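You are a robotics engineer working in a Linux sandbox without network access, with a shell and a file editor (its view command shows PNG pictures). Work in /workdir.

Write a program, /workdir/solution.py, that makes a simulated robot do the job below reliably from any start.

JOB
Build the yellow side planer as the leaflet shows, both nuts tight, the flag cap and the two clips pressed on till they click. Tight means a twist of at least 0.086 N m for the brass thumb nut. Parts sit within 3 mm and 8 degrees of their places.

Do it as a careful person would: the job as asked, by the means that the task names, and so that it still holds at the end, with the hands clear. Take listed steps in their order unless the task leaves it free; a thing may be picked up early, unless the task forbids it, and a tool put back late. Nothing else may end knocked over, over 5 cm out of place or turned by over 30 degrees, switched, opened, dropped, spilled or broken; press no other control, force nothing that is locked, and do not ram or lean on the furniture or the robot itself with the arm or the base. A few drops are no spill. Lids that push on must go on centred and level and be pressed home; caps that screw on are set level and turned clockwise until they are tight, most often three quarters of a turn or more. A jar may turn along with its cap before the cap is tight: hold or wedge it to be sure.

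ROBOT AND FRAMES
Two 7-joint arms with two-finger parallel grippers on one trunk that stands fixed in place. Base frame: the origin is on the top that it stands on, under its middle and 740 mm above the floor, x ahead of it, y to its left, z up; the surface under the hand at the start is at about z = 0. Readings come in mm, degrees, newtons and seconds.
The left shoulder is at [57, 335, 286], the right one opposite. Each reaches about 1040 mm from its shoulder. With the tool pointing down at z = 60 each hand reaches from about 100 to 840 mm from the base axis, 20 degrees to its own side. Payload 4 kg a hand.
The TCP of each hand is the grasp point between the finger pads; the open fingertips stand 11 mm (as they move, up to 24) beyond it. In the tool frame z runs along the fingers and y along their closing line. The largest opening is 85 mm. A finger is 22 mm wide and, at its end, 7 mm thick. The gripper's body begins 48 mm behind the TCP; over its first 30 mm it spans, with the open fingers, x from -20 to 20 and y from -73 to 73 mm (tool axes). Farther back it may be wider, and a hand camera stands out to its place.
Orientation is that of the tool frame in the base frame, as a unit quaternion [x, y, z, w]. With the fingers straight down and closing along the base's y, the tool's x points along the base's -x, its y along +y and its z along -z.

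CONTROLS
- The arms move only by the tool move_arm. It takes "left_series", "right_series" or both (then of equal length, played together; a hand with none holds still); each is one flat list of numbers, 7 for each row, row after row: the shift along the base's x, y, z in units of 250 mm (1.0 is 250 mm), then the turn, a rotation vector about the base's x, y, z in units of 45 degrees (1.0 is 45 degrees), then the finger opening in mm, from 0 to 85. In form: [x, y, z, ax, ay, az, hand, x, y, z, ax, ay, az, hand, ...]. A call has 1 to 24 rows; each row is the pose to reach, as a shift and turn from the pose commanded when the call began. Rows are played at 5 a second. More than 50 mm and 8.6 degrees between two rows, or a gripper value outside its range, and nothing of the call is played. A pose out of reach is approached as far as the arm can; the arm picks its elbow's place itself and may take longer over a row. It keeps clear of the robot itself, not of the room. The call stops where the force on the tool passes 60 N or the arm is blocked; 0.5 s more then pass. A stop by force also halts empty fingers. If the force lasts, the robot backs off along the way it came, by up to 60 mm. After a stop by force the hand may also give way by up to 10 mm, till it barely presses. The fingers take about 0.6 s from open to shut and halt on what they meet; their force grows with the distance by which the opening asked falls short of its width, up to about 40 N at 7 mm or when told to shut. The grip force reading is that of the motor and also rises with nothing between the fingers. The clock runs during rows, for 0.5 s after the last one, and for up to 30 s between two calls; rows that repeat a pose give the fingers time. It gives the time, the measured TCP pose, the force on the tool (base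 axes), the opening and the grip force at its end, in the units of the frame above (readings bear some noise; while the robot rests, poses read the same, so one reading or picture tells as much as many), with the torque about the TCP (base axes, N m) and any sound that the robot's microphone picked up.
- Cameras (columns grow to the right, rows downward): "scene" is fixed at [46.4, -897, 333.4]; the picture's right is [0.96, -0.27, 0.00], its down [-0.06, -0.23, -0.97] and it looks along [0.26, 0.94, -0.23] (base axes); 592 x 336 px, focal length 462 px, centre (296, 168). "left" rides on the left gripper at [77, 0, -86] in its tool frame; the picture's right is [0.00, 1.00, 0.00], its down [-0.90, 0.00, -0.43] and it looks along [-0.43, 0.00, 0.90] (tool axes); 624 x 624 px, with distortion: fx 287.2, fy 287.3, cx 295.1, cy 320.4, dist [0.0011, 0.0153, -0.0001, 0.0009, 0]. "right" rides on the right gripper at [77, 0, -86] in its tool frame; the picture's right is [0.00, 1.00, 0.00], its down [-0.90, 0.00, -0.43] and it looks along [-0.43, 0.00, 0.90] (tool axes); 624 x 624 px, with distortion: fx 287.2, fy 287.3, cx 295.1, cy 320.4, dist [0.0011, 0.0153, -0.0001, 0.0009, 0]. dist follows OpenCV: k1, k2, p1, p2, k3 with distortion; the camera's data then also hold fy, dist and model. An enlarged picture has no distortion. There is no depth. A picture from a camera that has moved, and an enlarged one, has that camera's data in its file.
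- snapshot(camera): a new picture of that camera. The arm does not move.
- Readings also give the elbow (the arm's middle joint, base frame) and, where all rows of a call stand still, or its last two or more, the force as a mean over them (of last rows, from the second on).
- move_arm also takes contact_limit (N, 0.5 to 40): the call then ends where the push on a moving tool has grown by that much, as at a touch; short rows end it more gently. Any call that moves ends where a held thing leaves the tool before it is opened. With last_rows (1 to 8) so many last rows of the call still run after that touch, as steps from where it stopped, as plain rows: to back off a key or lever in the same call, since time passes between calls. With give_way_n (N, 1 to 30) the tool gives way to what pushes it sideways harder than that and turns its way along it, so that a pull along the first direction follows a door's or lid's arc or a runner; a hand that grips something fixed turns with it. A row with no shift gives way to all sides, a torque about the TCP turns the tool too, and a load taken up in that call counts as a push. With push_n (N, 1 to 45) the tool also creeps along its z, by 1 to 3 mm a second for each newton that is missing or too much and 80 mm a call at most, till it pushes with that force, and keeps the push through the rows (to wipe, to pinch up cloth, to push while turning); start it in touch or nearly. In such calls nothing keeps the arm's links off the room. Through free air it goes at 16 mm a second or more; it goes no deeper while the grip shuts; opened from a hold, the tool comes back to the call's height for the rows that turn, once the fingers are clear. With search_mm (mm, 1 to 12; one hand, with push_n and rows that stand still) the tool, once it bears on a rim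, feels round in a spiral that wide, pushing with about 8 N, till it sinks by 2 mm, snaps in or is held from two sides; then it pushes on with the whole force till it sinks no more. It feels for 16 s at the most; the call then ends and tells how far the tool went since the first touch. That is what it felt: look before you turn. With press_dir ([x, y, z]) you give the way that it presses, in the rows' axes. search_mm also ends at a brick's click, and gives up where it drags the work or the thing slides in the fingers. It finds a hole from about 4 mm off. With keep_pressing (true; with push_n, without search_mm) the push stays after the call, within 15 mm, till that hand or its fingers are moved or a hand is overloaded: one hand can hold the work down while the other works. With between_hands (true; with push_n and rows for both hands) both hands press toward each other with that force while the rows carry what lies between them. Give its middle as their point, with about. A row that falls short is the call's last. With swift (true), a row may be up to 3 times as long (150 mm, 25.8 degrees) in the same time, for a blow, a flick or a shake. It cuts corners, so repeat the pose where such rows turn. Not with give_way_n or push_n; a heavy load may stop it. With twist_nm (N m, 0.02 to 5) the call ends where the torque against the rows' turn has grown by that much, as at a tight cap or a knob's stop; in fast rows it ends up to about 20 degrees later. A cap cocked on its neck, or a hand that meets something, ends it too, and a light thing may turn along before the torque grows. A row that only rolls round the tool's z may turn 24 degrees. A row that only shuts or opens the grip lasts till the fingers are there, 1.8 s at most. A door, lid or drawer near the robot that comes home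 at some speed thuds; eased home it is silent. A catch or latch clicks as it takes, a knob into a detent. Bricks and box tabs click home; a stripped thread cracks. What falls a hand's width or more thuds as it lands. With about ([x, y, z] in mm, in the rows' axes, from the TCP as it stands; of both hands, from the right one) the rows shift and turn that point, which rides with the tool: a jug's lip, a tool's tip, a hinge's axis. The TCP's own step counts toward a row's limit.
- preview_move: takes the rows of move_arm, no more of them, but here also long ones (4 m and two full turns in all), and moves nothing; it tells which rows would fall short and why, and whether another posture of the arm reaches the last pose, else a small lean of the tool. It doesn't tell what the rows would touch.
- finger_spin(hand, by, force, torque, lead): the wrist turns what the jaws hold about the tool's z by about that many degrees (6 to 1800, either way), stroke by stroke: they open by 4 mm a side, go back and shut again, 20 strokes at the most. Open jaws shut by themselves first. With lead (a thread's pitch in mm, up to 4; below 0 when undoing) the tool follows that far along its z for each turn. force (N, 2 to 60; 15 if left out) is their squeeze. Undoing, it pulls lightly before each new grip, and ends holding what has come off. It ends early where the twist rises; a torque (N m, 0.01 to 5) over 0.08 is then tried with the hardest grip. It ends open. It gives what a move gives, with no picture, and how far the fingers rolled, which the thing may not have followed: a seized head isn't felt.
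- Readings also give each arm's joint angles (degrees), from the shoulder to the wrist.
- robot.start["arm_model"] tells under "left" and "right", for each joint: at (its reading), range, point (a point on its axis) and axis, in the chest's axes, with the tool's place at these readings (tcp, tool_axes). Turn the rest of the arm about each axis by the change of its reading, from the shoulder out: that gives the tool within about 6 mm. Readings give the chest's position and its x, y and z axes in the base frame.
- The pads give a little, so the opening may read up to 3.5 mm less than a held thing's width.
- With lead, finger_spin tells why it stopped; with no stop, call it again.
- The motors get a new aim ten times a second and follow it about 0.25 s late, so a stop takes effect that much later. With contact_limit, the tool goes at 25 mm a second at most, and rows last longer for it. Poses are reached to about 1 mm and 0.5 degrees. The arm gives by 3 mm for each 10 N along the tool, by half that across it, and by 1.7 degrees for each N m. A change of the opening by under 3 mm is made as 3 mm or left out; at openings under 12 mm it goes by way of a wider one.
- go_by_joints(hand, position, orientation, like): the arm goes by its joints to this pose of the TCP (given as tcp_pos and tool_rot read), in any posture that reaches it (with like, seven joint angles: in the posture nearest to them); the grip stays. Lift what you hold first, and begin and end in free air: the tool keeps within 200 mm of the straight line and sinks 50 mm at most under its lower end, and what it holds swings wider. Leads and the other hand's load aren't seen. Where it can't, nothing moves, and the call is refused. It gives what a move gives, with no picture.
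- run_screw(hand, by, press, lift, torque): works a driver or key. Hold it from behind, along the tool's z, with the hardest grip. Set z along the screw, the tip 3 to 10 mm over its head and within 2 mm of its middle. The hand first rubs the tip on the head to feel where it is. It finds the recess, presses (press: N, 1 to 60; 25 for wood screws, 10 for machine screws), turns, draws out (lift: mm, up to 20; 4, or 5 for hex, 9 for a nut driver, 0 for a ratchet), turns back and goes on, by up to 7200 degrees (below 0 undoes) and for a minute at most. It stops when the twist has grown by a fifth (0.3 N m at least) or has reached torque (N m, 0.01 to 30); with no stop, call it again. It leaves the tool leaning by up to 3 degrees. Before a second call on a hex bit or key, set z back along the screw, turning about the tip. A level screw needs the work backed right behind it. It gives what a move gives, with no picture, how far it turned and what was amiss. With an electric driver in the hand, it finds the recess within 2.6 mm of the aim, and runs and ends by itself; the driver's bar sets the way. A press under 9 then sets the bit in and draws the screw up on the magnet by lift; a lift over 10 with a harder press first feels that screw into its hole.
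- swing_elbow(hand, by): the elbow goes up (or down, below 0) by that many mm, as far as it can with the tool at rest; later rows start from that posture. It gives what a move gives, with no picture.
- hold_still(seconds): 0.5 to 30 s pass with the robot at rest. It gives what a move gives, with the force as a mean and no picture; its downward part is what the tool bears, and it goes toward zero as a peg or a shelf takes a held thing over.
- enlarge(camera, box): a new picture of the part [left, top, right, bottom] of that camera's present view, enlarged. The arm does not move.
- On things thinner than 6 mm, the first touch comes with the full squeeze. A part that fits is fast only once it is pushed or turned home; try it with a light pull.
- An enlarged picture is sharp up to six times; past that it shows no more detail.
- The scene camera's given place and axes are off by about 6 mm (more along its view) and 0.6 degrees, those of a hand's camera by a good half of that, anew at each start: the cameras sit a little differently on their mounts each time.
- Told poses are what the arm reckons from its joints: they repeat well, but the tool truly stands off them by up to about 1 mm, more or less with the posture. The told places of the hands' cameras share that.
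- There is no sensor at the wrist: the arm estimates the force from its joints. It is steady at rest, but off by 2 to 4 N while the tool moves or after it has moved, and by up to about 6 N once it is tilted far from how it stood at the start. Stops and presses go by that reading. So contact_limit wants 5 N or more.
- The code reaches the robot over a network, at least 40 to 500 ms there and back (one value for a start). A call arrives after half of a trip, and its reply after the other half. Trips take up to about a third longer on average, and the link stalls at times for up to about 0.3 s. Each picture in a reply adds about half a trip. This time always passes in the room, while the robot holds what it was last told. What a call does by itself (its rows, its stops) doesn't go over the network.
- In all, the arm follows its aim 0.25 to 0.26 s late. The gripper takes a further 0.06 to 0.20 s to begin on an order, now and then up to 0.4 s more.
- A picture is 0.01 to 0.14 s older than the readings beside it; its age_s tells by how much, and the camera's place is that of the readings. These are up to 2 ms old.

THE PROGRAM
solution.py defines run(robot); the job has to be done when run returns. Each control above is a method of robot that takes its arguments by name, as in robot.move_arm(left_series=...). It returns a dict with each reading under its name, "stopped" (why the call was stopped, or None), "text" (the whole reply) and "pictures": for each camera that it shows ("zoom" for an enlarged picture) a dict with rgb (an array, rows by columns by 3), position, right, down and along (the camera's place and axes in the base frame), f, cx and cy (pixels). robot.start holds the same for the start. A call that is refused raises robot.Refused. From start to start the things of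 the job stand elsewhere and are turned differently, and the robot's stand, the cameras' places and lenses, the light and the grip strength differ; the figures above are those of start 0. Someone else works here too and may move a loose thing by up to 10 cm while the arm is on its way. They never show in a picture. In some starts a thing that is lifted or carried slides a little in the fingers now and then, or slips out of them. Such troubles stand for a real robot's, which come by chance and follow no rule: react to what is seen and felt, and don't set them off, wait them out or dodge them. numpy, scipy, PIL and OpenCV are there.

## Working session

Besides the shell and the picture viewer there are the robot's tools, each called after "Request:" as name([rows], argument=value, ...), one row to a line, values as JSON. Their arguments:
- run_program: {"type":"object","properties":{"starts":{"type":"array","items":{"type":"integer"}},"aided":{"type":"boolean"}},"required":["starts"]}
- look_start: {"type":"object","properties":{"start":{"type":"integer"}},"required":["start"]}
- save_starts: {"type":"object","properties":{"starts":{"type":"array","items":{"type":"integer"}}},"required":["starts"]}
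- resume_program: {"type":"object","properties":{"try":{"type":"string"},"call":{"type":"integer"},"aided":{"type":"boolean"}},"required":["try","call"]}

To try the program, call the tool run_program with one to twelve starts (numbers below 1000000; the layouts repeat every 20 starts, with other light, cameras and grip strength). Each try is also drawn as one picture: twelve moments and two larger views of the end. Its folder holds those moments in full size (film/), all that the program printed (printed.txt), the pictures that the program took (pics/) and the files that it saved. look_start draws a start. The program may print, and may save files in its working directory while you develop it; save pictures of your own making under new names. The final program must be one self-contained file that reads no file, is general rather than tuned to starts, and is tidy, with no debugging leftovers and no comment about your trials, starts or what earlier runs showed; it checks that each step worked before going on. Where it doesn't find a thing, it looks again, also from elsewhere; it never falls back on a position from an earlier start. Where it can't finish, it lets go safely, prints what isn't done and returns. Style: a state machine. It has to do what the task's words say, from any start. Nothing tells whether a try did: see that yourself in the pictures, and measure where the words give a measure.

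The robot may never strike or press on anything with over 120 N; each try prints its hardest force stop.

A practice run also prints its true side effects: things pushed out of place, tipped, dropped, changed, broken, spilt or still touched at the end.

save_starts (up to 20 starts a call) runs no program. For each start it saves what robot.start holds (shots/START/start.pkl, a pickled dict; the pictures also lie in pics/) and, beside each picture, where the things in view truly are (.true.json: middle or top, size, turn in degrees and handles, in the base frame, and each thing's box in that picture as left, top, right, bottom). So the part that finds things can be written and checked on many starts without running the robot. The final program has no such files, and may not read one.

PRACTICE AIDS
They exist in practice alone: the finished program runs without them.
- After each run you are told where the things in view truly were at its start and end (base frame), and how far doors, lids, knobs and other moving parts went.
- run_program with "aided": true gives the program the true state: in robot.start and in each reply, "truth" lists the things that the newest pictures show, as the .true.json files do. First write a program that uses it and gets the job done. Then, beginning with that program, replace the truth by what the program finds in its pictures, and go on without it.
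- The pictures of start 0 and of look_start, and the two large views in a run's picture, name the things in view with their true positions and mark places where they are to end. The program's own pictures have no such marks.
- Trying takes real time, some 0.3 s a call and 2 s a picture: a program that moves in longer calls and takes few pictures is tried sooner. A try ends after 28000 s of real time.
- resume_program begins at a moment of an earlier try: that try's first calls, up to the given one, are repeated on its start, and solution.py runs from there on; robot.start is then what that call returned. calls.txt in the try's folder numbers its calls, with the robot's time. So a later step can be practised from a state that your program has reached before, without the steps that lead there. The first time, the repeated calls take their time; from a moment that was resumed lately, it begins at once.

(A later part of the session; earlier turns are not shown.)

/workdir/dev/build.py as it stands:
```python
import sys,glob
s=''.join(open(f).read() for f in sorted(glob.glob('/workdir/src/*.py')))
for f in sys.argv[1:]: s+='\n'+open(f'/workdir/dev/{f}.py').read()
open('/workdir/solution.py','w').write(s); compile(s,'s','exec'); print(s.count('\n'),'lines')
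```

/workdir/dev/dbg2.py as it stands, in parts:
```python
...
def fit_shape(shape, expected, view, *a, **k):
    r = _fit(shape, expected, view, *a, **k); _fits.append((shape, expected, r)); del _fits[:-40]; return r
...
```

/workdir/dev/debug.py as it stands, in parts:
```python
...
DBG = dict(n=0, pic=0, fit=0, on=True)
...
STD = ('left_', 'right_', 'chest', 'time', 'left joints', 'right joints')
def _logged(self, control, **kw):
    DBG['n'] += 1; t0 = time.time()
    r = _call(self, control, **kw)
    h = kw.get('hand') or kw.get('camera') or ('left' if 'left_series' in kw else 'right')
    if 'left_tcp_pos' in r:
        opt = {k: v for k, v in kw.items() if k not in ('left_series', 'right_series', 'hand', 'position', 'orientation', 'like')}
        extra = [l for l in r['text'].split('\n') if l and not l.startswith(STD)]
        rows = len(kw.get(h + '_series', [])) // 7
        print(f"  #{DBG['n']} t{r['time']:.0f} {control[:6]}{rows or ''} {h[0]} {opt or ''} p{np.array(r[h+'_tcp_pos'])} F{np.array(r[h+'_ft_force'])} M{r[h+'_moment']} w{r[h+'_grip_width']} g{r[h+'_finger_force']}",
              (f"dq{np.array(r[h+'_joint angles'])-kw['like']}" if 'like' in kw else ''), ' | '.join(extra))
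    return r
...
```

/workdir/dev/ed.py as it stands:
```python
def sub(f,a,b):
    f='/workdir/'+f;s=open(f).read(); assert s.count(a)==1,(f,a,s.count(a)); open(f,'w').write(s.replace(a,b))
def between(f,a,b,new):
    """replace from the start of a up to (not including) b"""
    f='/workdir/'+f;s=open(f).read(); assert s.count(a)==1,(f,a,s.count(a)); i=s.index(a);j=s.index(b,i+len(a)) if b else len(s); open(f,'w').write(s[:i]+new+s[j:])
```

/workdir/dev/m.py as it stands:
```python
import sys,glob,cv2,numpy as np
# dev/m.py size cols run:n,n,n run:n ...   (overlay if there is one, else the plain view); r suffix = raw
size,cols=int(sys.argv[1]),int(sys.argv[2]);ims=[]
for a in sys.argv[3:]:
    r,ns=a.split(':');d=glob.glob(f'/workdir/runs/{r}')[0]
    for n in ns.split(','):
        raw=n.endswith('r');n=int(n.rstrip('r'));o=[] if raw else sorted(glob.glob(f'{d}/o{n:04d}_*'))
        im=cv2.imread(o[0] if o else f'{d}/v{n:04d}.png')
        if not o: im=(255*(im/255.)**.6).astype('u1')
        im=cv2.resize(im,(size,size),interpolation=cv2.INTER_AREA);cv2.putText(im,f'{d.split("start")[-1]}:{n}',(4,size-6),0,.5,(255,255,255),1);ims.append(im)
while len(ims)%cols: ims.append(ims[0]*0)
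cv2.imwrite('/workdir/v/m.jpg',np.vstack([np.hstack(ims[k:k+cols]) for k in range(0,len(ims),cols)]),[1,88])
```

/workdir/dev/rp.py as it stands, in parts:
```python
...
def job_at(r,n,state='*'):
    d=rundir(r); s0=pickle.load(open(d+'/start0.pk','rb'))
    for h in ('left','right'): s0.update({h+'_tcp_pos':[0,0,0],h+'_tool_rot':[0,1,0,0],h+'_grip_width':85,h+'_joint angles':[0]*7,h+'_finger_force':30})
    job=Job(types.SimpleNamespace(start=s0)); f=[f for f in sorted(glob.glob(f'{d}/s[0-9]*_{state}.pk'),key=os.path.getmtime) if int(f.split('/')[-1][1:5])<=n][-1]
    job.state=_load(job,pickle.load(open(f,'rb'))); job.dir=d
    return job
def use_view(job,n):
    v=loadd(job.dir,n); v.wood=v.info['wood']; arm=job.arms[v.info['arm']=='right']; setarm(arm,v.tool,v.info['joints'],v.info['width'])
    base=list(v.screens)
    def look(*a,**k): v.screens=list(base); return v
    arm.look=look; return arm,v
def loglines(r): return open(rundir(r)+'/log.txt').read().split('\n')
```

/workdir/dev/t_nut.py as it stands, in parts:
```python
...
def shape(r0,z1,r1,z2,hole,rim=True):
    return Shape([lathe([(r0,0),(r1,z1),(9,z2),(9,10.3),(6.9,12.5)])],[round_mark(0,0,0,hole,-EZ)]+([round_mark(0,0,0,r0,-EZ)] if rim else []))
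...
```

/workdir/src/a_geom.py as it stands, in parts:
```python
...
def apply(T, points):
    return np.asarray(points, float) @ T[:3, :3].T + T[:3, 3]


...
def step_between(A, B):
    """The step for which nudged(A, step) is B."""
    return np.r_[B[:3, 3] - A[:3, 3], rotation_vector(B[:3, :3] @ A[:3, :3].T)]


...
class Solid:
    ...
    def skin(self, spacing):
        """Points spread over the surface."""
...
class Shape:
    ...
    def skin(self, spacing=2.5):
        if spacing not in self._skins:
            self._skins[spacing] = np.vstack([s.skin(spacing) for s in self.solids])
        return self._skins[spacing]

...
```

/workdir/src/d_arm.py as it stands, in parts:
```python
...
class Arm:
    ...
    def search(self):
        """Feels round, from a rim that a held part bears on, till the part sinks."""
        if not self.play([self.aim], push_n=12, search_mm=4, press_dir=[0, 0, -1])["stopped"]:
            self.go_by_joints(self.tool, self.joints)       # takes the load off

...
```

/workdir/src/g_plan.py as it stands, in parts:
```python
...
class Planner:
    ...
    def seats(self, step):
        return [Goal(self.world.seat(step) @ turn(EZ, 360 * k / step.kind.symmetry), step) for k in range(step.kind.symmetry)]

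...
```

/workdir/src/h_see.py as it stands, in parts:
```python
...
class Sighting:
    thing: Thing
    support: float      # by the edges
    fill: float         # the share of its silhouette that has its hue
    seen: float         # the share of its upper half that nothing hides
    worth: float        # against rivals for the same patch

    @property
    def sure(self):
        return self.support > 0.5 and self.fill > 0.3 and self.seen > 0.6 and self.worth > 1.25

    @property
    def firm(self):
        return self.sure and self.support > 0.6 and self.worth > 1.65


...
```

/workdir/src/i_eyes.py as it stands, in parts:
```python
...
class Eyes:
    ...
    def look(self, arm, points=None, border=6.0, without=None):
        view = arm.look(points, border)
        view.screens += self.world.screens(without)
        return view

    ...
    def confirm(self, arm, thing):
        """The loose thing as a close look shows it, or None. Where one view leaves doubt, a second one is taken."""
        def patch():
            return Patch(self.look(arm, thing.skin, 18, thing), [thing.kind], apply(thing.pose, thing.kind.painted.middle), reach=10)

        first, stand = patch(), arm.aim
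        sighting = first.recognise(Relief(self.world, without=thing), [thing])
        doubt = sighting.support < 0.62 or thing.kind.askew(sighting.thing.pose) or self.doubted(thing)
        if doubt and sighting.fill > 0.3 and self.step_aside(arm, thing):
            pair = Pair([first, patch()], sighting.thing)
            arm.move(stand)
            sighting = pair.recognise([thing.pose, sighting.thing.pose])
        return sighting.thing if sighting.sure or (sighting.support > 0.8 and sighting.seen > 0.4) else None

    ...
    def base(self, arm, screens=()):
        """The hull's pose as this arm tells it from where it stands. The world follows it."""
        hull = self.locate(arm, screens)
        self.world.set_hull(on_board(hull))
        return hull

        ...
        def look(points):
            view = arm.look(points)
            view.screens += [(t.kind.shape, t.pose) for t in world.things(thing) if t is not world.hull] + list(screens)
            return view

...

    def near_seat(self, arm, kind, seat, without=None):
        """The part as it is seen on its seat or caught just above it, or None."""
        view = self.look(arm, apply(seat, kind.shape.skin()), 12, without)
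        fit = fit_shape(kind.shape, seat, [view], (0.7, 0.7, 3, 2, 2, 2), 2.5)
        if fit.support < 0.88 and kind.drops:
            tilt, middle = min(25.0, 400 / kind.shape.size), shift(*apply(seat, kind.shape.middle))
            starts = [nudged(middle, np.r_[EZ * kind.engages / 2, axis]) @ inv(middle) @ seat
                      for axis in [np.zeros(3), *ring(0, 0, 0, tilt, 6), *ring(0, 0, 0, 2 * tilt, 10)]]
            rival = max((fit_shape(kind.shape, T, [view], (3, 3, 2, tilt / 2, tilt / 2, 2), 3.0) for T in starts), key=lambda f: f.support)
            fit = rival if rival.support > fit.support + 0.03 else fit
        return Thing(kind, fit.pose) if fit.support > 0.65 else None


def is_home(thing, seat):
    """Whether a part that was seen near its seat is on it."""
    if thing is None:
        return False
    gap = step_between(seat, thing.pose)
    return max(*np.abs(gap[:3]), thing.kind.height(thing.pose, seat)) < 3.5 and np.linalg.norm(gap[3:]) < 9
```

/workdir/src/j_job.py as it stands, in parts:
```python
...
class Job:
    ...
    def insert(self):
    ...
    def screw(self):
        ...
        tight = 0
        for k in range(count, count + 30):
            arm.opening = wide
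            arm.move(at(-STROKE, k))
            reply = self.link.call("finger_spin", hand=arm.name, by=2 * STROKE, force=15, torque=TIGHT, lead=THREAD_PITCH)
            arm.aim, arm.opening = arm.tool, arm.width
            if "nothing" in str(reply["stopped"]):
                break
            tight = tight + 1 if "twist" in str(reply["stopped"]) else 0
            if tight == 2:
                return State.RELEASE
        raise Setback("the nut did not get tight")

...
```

```bash
cd /workdir && grep -n "^== \|seat#\|^[A-Z_]*: \|surveyed\|INSPECT\|id#.*slug" runs/028_start91/log.txt | cut -c1-165 | sed -n 1,62p
```

```text
28:   id#27 slug[198.4 251.7   9. ] up[ 0. -0.  1.] s0.71 f0.75 v1.00 w1.89 1.9s
29:   id#28 slug[174.5 312.4   9. ] up[0. 0. 1.] s0.73 f0.65 v1.00 w1.83 1.8s
30:   id#29 slug[263.4 285.   27. ] up[-0. -0.  1.] s0.78 f0.65 v1.00 w1.85 1.1s
31:   id#30 slug[387.6 283.4  27. ] up[ 0. -0.  1.] s0.74 f0.58 v1.00 w1.74 2.7s
40:   id#40 slug[ 476.4 -652.7    7.4] up[-1. -0.  0.] s0.16 f0.21 v1.00 w0.44 UNSURE 1.3s
53:   surveyed; missing {} clutter 1
55:== slug[387.6 283.4  27. ] up[ 0. -0.  1.] l c0.1 lean 0/0 w15/27 g0.0   12s
81:   seat#72 slug d[-0.2 -0.2  0.9  0.3 -0.6 -0. ] s0.94/0.94 n86
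83:== slug[263.4 285.   27. ] up[-0. -0.  1.] l c0.6 lean 10/10 w15/27 g0.0   12s
109:   seat#90 slug d[ 0.   0.2  0.5 -0.4 -0.7 -0. ] s0.93/0.93 n89
111:== slug[198.4 251.7   9. ] up[ 0. -0.  1.] r c1.4 lean 10/10 w15/27 g0.6   10s
138:   seat#109 slug d[ 0.1  0.3  0.3 -0.4 -0.5  0. ] s0.93/0.93 n91
140:== slug[174.5 312.4   9. ] up[0. 0. 1.] r c1.8 lean 20/20 w15/27 g0.0   8s
166:   seat#127 slug d[ 0.1  0.1 -0.5 -0.2 -1.1  0.1] s0.91/0.91 n92
168:== long foam [334.9 229.6  27. ] up[-0.  0.  1.] l c1.0 lean 0/0 w49/61 g0.0   1s
181:GRASP: the fingers did not shut on the long foam float
198:   id#153 slug[ 480.3 -652.9    7.4] up[-1.  0. -0.] s0.15 f0.38 v1.00 w0.56 UNSURE 2.5s
207:   surveyed; missing {} clutter 1
209:== long foam [247.7 194.6  26.9] up[-0. -0.  1.] r c1.3 lean 0/0 w49/61 g0.0   1s
234:   seat#180 long foam  d[ 0.1  0.2  0.5 -0.2  0.2 -0.2] s0.98/0.98 n268
236:== short foam[318.  341.3  27. ] up[0. 0. 1.] l c1.0 lean 0/0 w49/61 g0.4   2s
287:   seat#217 short foam d[-0.3  0.2  0.2  0.3 -0.4  0.2] s0.99/0.99 n237
289:[INSPECT #217 t494]
294:   seat#222 slug d[ 0.1  0.2 -0.7 -0.3  0.2  0.1] s0.91/0.91 n67
295:   seat#223 slug d[-0.1  0.3 -1.1 -0.5  0.1 -0. ] s0.86/0.86 n66
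296:   seat#224 BAD slug d[-1.9  0.7  4.8  1.3  2.2 -0. ] s0.78/0.72 n70
297:   seat#225 slug d[-0.3  0.3  0.1 -0.8 -0.2 -0. ] s0.89/0.89 n66
298:   seat#226 long foam  d[ 0.1  0.3  0.3  0.4 -0.9 -0. ] s0.99/0.99 n248
299:   seat#227 short foam d[-0.5  0.   1.   0.1 -0.5 -0.1] s0.98/0.98 n184
300:INSPECT: no longer on its seat: slug
312:   id#238 slug[298.6  20.9  31. ] up[ 0. -0.  1.] s0.81 f0.48 v1.00 w1.72 2.2s
319:   id#246 slug[ 485.5 -653.1    7.4] up[-1.  0. -0.] s0.16 f0.37 v1.00 w0.56 UNSURE 2.5s
327:   surveyed; missing {} clutter 1
329:[INSPECT #255 t592]
334:   seat#260 slug d[ 0.1  0.2 -0.8 -0.3  0.1  0. ] s0.91/0.91 n68
335:   seat#261 slug d[-0.1  0.3 -1.1 -0.6  0.  -0. ] s0.86/0.86 n66
336:   seat#262 slug d[-0.3  0.3  0.2 -0.7 -0.2 -0. ] s0.89/0.89 n67
337:   seat#263 long foam  d[ 0.1  0.3  0.3  0.4 -0.9 -0. ] s0.99/0.99 n246
338:   seat#264 short foam d[-0.5  0.   0.8  0.1 -0.6 -0.2] s0.98/0.98 n184
339:   seat#265 BAD slug d[-1.8  0.7  4.7  1.3  1.9  0. ] s0.77/0.73 n68
340:INSPECT: no longer on its seat: slug
350:   id#274 slug[298.8  20.9  31. ] up[ 0. -0.  1.] s0.80 f0.48 v1.00 w1.72 2.7s
356:   id#281 slug[ 486.4 -653.1    7.4] up[-1.  0. -0.] s0.16 f0.36 v1.00 w0.56 UNSURE 2.6s
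363:   surveyed; missing {} clutter 1
365:[INSPECT #289 t687]
370:   seat#294 slug d[ 0.1  0.2 -0.7 -0.2  0.1  0.1] s0.91/0.91 n68
371:   seat#295 slug d[-0.1  0.3 -1.1 -0.5 -0.  -0. ] s0.86/0.86 n66
372:   seat#296 slug d[-0.3  0.2  0.1 -0.7 -0.2 -0.1] s0.88/0.88 n67
373:   seat#297 long foam  d[ 0.1  0.3  0.3  0.3 -0.9 -0. ] s0.99/0.99 n247
374:   seat#298 short foam d[-0.5  0.   0.9  0.1 -0.6 -0.2] s0.98/0.98 n184
375:   seat#299 BAD slug d[  1.9  -0.6   5.6  -4.  -17.2  -1. ] s0.77/0.72 n88
376:INSPECT: no longer on its seat: slug
386:   id#308 slug[298.5  21.   31. ] up[ 0. -0.  1.] s0.83 f0.50 v1.00 w1.77 2.4s
392:   id#315 slug[ 484.9 -653.3    7.4] up[-1.  0. -0.] s0.16 f0.39 v1.00 w0.57 UNSURE 2.8s
401:   surveyed; missing {} clutter 1
403:== cover[454.9 255.2  33.4] up[ 0. -0.  1.] l c0.5 lean 1/0 w10/22 g0.0   0s
431:   seat#345 cover d[ 0.3  0.2 -0.6  0.   0.2 -0.4] s0.97/0.97 n245
433:== tow arm[ 461.7 -181.2   47.3] up[-0. -0.  1.] r c0.3 lean 0/0 w12/24 g0.0   0s
461:   seat#365 tow arm d[-0.4  1.   0.2  0.2 -0.  -0.1] s0.97/0.97 n242
463:== tail brack[ 505.5 -315.5   32.9] up[-0. -0.  1.] r c0.5 lean 0/0 w12/30 g0.0   0s
491:   seat#385 tail brack d[-0.3 -0.6  0.6 -0.3  0.1 -0.2] s0.97/0.97 n240
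493:== thumb nut[459.1 102.8  24.3] up[-0. -0.  1.] l c0.3 lean 0/0 w18/30 g0.2   3s
```

```bash
cd /workdir && python3 dev/m.py 320 4 028_start82:92,144,145,219,199,286 028_start91:224,223
```

```text
[ WARN:0@0.014] global loadsave.cpp:275 findDecoder imread_('/workdir/runs/028_start82/v0145.png'): can't open/read file: check file path/integrity
Traceback (most recent call last):
  File "/workdir/dev/m.py", line 9, in <module>
    if not o: im=(255*(im/255.)**.6).astype('u1')
                       ~~^~~~~
TypeError: unsupported operand type(s) for /: 'NoneType' and 'float'
```

View /workdir/v/m.jpg

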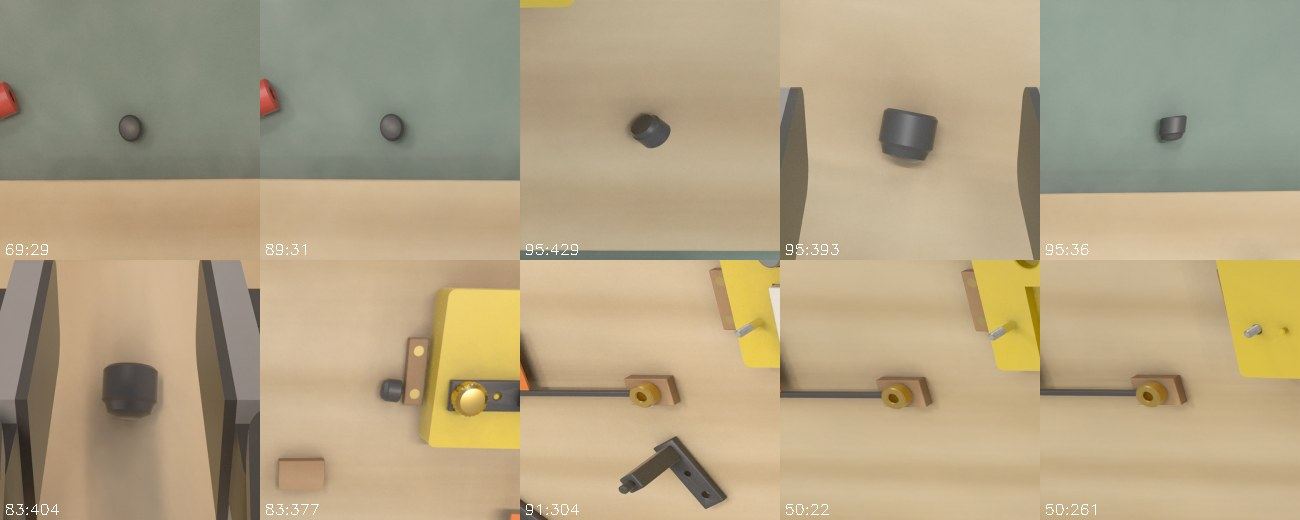

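```bash
cd /workdir && rm v/m.jpg; python3 dev/m.py 320 4 028_start82:92,92r,144,219,199,286 028_start91:224,223
```

```text
(no output)
```

View /workdir/v/m.jpg

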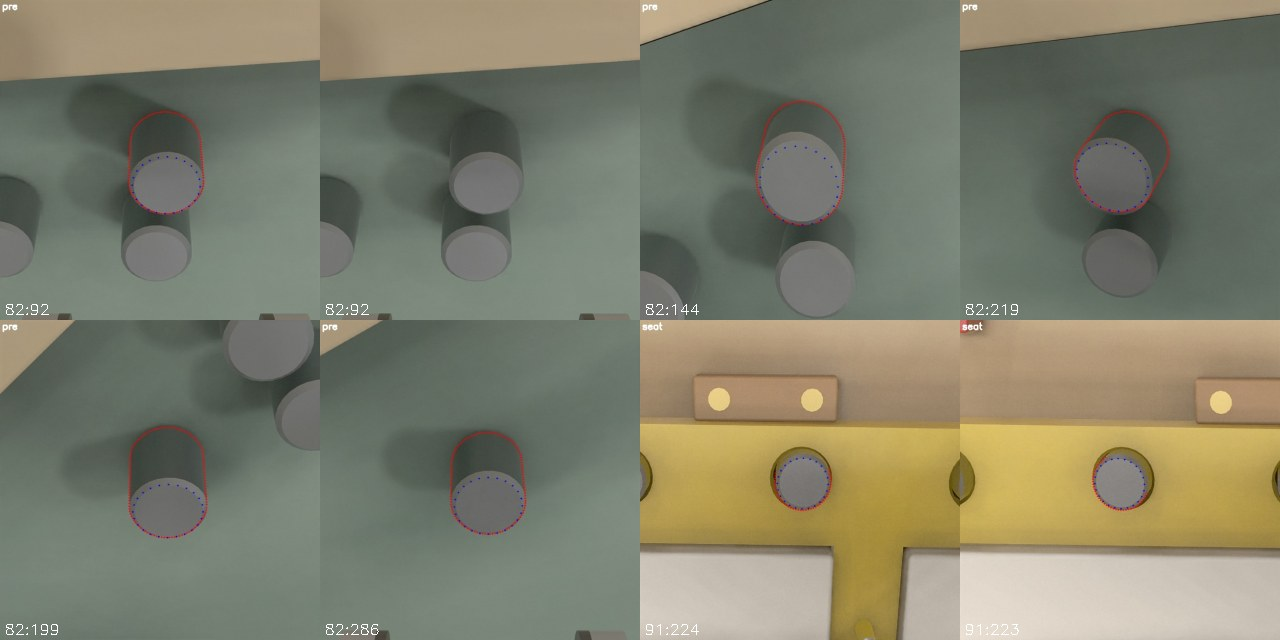

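```bash
cd /workdir && grep -h "confirm#.*UNSURE" runs/02[0-8]_*/log.txt | sed -E 's/ +/ /g; s/ confirm#[0-9]+ //; s/\[[^]]*\] up\[[^]]*\]//; s/ UNSURE d\[ ?([^ ]+ [^ ]+ [^ ]+).*/ \1/' | sort -t's' -k1,1 | awk '{printf "%s | ", $0} END {print ""}' | cut -c1-3500
```

```text
short foam s0.39 f0.00 v1.00 w0.17 -1.5 0.3 0.1 | short foam s1.00 f0.07 v1.00 w1.21 -0.9 1. -0.3 | slug s0.03 f0.01 v1.00 w-0.01 0.2 0. -0. | slug s0.05 f0.00 v1.00 w-0.02 -0.2 -0.9 -0. | slug s0.44 f0.52 v1.00 w1.10 8.3 0.8 -11.9 | slug s0.46 f0.73 v1.00 w1.11 5.5 2.4 -7.4 | slug s0.61 f0.50 v1.00 w1.20 -0.1 -0.1 -0. | slug s0.65 f0.49 v1.00 w1.15 -0.1 -1. -0. | slug s0.70 f0.33 v0.97 w1.24 -0.4 0.6 -2. | cover s0.97 f0.29 v0.82 w1.48 1.1 0.8 -0.8 | flag s0.95 f0.85 v0.59 w1.85 -0.1 0.9 -0.1 | flag cap s0.09 f0.00 v1.00 w-0.13 -2.3 10.1 -11.6 | red clip s0.98 f0.84 v0.59 w2.07 0.1 0. 0. | tail brack s0.04 f0.00 v1.00 w-0.22 15.2 -22.3 9.8 | 
```

```bash
cd /workdir && python3 - <<'E'
import sys; sys.path.insert(0,'dev')
from ed import *
sub('src/i_eyes.py','sighting.thing if sighting.sure or (sighting.support > 0.8 and sighting.seen > 0.4) else None','sighting.thing if sighting.likely else None')
sub('src/h_see.py','''    @property
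    def sure(self):
        return self.support > 0.5 and self.fill > 0.3 and self.seen > 0.6 and self.worth > 1.25
''','''    @property
    def likely(self):
        return self.support > 0.5 and self.seen > 0.4 and self.worth > 1.0

    @property
    def sure(self):
        return self.likely and self.fill > 0.3 and self.seen > 0.6 and self.worth > 1.25
''')
sub('src/i_eyes.py','''    def near_seat(self, arm, kind, seat, without=None):
        """The part as it is seen on its seat or caught just above it, or None."""
        view = self.look(arm, apply(seat, kind.shape.skin()), 12, without)
        fit = fit_shape(kind.shape, seat, [view], (0.7, 0.7, 3, 2, 2, 2), 2.5)
        if fit.support < 0.88 and kind.drops:''','''    def near_seat(self, arm, kind, seat, built=None):
        """The part as it is seen on its seat or, unless it was built in before, caught just above it; or None."""
        view = self.look(arm, apply(seat, kind.shape.skin()), 12, built)
        fit = fit_shape(kind.shape, seat, [view], (1.0, 1.0, 1.5, 2, 2, 2) if built else (0.7, 0.7, 3, 2, 2, 2), 2.5)
        if fit.support < 0.88 and kind.drops and not built:''')
E
cat > dev/t_insp.py <<'E'
from rp import *
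np.set_printoptions(precision=1,suppress=True)
R=collections.defaultdict(list)
for d in sorted(glob.glob('/workdir/runs/028_*')):
    r=d.split('/')[-1]; insp=False
    for l in loglines(r):
        if l.startswith('['): insp=l.startswith('[INSPECT'); n0=int(re.search(r'#(\d+)',l)[1]); k=0
        m=re.match(r'   (base|seat)#(\d+)',l)
        if not(insp and m): continue
        n=int(m[2])
        if m[1]=='base':
            job=job_at(r,n0,'INSPECT'); arm,v=use_view(job,n); hull=job.eyes.base(arm); W=job.world
            steps=[s for s in W.seats if W.todo or s.way=='press']; continue
        s=steps[k];k+=1; arm,v=use_view(job,n); seat=hull@W.seats[s]
        t=job.eyes.near_seat(arm,s.kind,seat,W.built[s])
        if not is_home(t,seat): print(r,n,s.kind.name,t and step_between(seat,t.pose))
        else: R[s.kind.name].append(np.abs(step_between(seat,t.pose)))
for k,x in R.items(): print(k,len(x),np.max(x,axis=0))
E
python3 dev/t_insp.py; grep -h -c "'stopped'" /dev/null; for s in 82 83 86 89 91 92 97 98 99; do echo -n "$s: "; grep "finger" runs/028_start$s/log.txt | sed -E 's/.*w[0-9.]+ g[0-9.]+ +//; s/fingers rolled[^0-9-]*//' | cut -c1-400 | sed -E 's/.*twist rose.*/T/; s/.*twist.*/t/; s/.*strokes: ([0-9]+).*/\1/' | tr '\n' ' ' | cut -c1-300; echo; done; grep finger_ runs/028_start83/log.txt | tail -4 | cut -c1-500
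```

```text
slug 56 [0.4 0.6 0.4 0.6 0.7 0.1]
long foam float 14 [0.5 0.4 0.5 0.4 1.2 0.3]
short foam float 14 [0.6 0.5 1.1 0.3 1.  0.5]
flag cap 7 [0.3 0.3 0.5 0.6 0.4 0. ]
red clip 7 [1.  0.2 0.7 0.2 0.2 0.7]
blue clip 7 [0.6 0.6 1.  0.2 0.4 1.5]
0
82: 1 1 1 1 1 1 1 t t 1 1 1 1 1 1 1 t t 

83: 1 1 1 1 1 1 1 t t 1 1 1 1 1 1 1 t 2 2 2 t t 

86: GRASP: the fingers did not shut on the slug 1 1 1 1 1 1 1 t t 1 1 1 1 1 1 1 1 t t 

89: GRASP: the fingers did not shut on the long foam float 1 1 1 1 1 1 1 t t 1 1 1 1 1 1 1 1 1 1 1 t t 

91: GRASP: the fingers did not shut on the long foam float 1 1 1 1 1 1 1 1 t t 1 1 1 1 1 1 1 1 t t 

92: GRASP: the fingers did not shut on the slug 1 1 1 1 1 1 1 t t 1 1 1 1 1 1 1 t t 

97: GRASP: the fingers did not shut on the short foam float 1 1 1 1 1 1 1 t t 1 1 1 1 1 1 1 t t 

98: 1 1 1 1 1 1 t t 1 1 1 1 1 1 1 t t 

99: 1 1 1 1 1 1 1 t t 1 1 1 1 1 1 1 t t 
```

```bash
cd /workdir && grep "finger " runs/028_start83/log.txt | tail -8 | sed -E "s/\{[^}]*\}//; s/ p\[[^]]*\]//" | cut -c1-330; grep "finger " runs/028_start82/log.txt | tail -3 | sed -E "s/\{[^}]*\}//; s/ p\[[^]]*\]//" | cut -c1-330
```

```text
  #316 t868 finger l  F[ 1.   0.4 -0.3] M[-0.22, 0.07, -0.32] w27.9 g0.2  fingers rolled: 60.0 | strokes: 1
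  #318 t878 finger l  F[-1.2 -0.5 -1. ] M[-0.11, -0.23, -0.14] w26.4 g0.1  fingers rolled: 60.0 | strokes: 1
  #320 t895 finger l  F[ 0.2 -1.7 -0.8] M[0.23, 0.04, -0.26] w27.6 g0.1  fingers rolled: 47.0 | strokes: 2 | stopped: the twist at the wrist rose to the torque asked for
  #322 t912 finger l  F[ 0.2 -1.6 -1.1] M[0.08, 0.05, -0.37] w27.3 g0.1  fingers rolled: 60.0 | strokes: 2
  #324 t929 finger l  F[-1.7 -1.2 -1.1] M[0.04, -0.27, -0.25] w27.9 g0.1  fingers rolled: 60.0 | strokes: 2
  #326 t948 finger l  F[-0.2 -1.  -0.6] M[0.21, -0.09, -0.19] w27.9 g0.0  fingers rolled: 60.0 | strokes: 2
  #328 t962 finger l  F[ 0.4 -1.7  1.3] M[0.09, -0.2, -0.13] w27.6 g0.1  fingers rolled: 11.0 | strokes: 2 | stopped: the twist at the wrist rose to the torque asked for
  #330 t976 finger l  F[-1.   0.2 -0.4] M[-0.14, -0.15, -0.41] w27.6 g0.1  fingers rolled: 11.0 | strokes: 2 | stopped: the twist at the wrist rose to the torque asked for
  #516 t1879 finger l  F[-0.5  0.8 -0.2] M[-0.37, -0.19, 0.19] w27.5 g0.1  fingers rolled: 60.0 | strokes: 1
  #518 t1896 finger l  F[-0.8  0.6 -2.6] M[-0.29, -0.19, 0.14] w27.5 g0.1  fingers rolled: 34.0 | strokes: 2 | stopped: the twist at the wrist rose to the torque asked for
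  #520 t1908 finger l  F[ 1.1  0.3 -2.2] M[-0.16, -0.03, 0.21] w26.5 g0.1  fingers rolled: 2.0 | strokes: 2 | stopped: the twist at the wrist rose to the torque asked for
```

```bash
cd /workdir && python3 - <<'E'
import sys; sys.path.insert(0,'dev')
from ed import *
sub('src/j_job.py','''            tight = tight + 1 if "twist" in str(reply["stopped"]) else 0
            if tight == 2:
''','''            if "twist" in str(reply["stopped"]):
                tight += 2
            else:       # a second stroke means that the twist rose, and that the hardest grip slid on the nut
                tight = tight + 1 if float(reply.get("strokes", 1)) > 1 else 0
            if tight >= 4:
''')
sub('dev/debug.py',"""    if 'left_tcp_pos' in r:
""","""    if control == 'finger_spin' and not DBG.get('k'): DBG['k'] = 1; print('KEYS', [k for k in r if not k.startswith(STD)], repr(r.get('strokes')))
    if 'left_tcp_pos' in r:
""")
E
python3 dev/build.py debug dbg2 && python3 -c "
import ast;ast.parse(open('/workdir/solution.py').read())"; cat dev/sm.py
```

```text
2592 lines
# dev/sm.py run : only the remarkable lines of each log
import sys,glob,re
for d in sorted(sum([glob.glob(f'/workdir/runs/{a}*') for a in sys.argv[1:] if a[0]!='-'],[])):
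    print('#####',d.split('/')[-1]); plan=''; shown=True
    for l in open(d+'/log.txt').read().split('\n'):
        l=re.sub(r'; the commanded pose.*','',l); out=False
        if l.startswith('== '):
            plan=l; shown=False; m=re.search(r' c([\d.]+) ',l); out='VIA' in l or 'NO PLAN' in l or 'skew' in l or '-p' in sys.argv
            if out: print(l[:170]); shown=True
            continue
        s=re.search(r' s([01]\.\d\d)',l); s=float(s.group(1)) if s else 1
        dd=re.search(r' d\[([^\]]*)\]',l); dd=[float(x) for x in dd.group(1).split()] if dd else [0]*6
        if re.match(r'[A-Z_]+: |Not done|The planer|\w*Error|Traceback|  File|\[SET_ASIDE',l): out=True
        elif 'surveyed' in l: out='missing {}' not in l
        elif l.startswith('   confirm'): out='UNSURE' in l or s<.62 or max(map(abs,dd[:3]))>5
        elif l.startswith('   inhand'): out=s<.75 or max(map(abs,dd[:3]))>1.5 or max(map(abs,dd[3:]))>3
        elif l.startswith('   base'): out=max(s,float(l.split('/')[1][:4]))<.88 or int(l.split(' n')[-1])<70
        elif l.startswith('   seat'): out='BAD' in l or s<.75 or max(map(abs,dd[:2]))>1.5 or abs(dd[2])>2.8
        elif l.startswith('   lower'): out='MISS' in l
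        elif 'search_mm' in l: l=l.split(' p[')[0][:14]+' SEARCH '+l.split('since the first touch:')[-1][:110]; out=True
        elif l.startswith('  #'): out=bool(re.search(r"contact_limit': 1[38]|heard: (?!snap)|left the tool|short|reach|blocked|passed|cracks",l)); l=re.sub(r' F\[.* w',' w',l)
        if out:
            if not shown: print(plan[:150]); shown=True
            print(l[:210])
```

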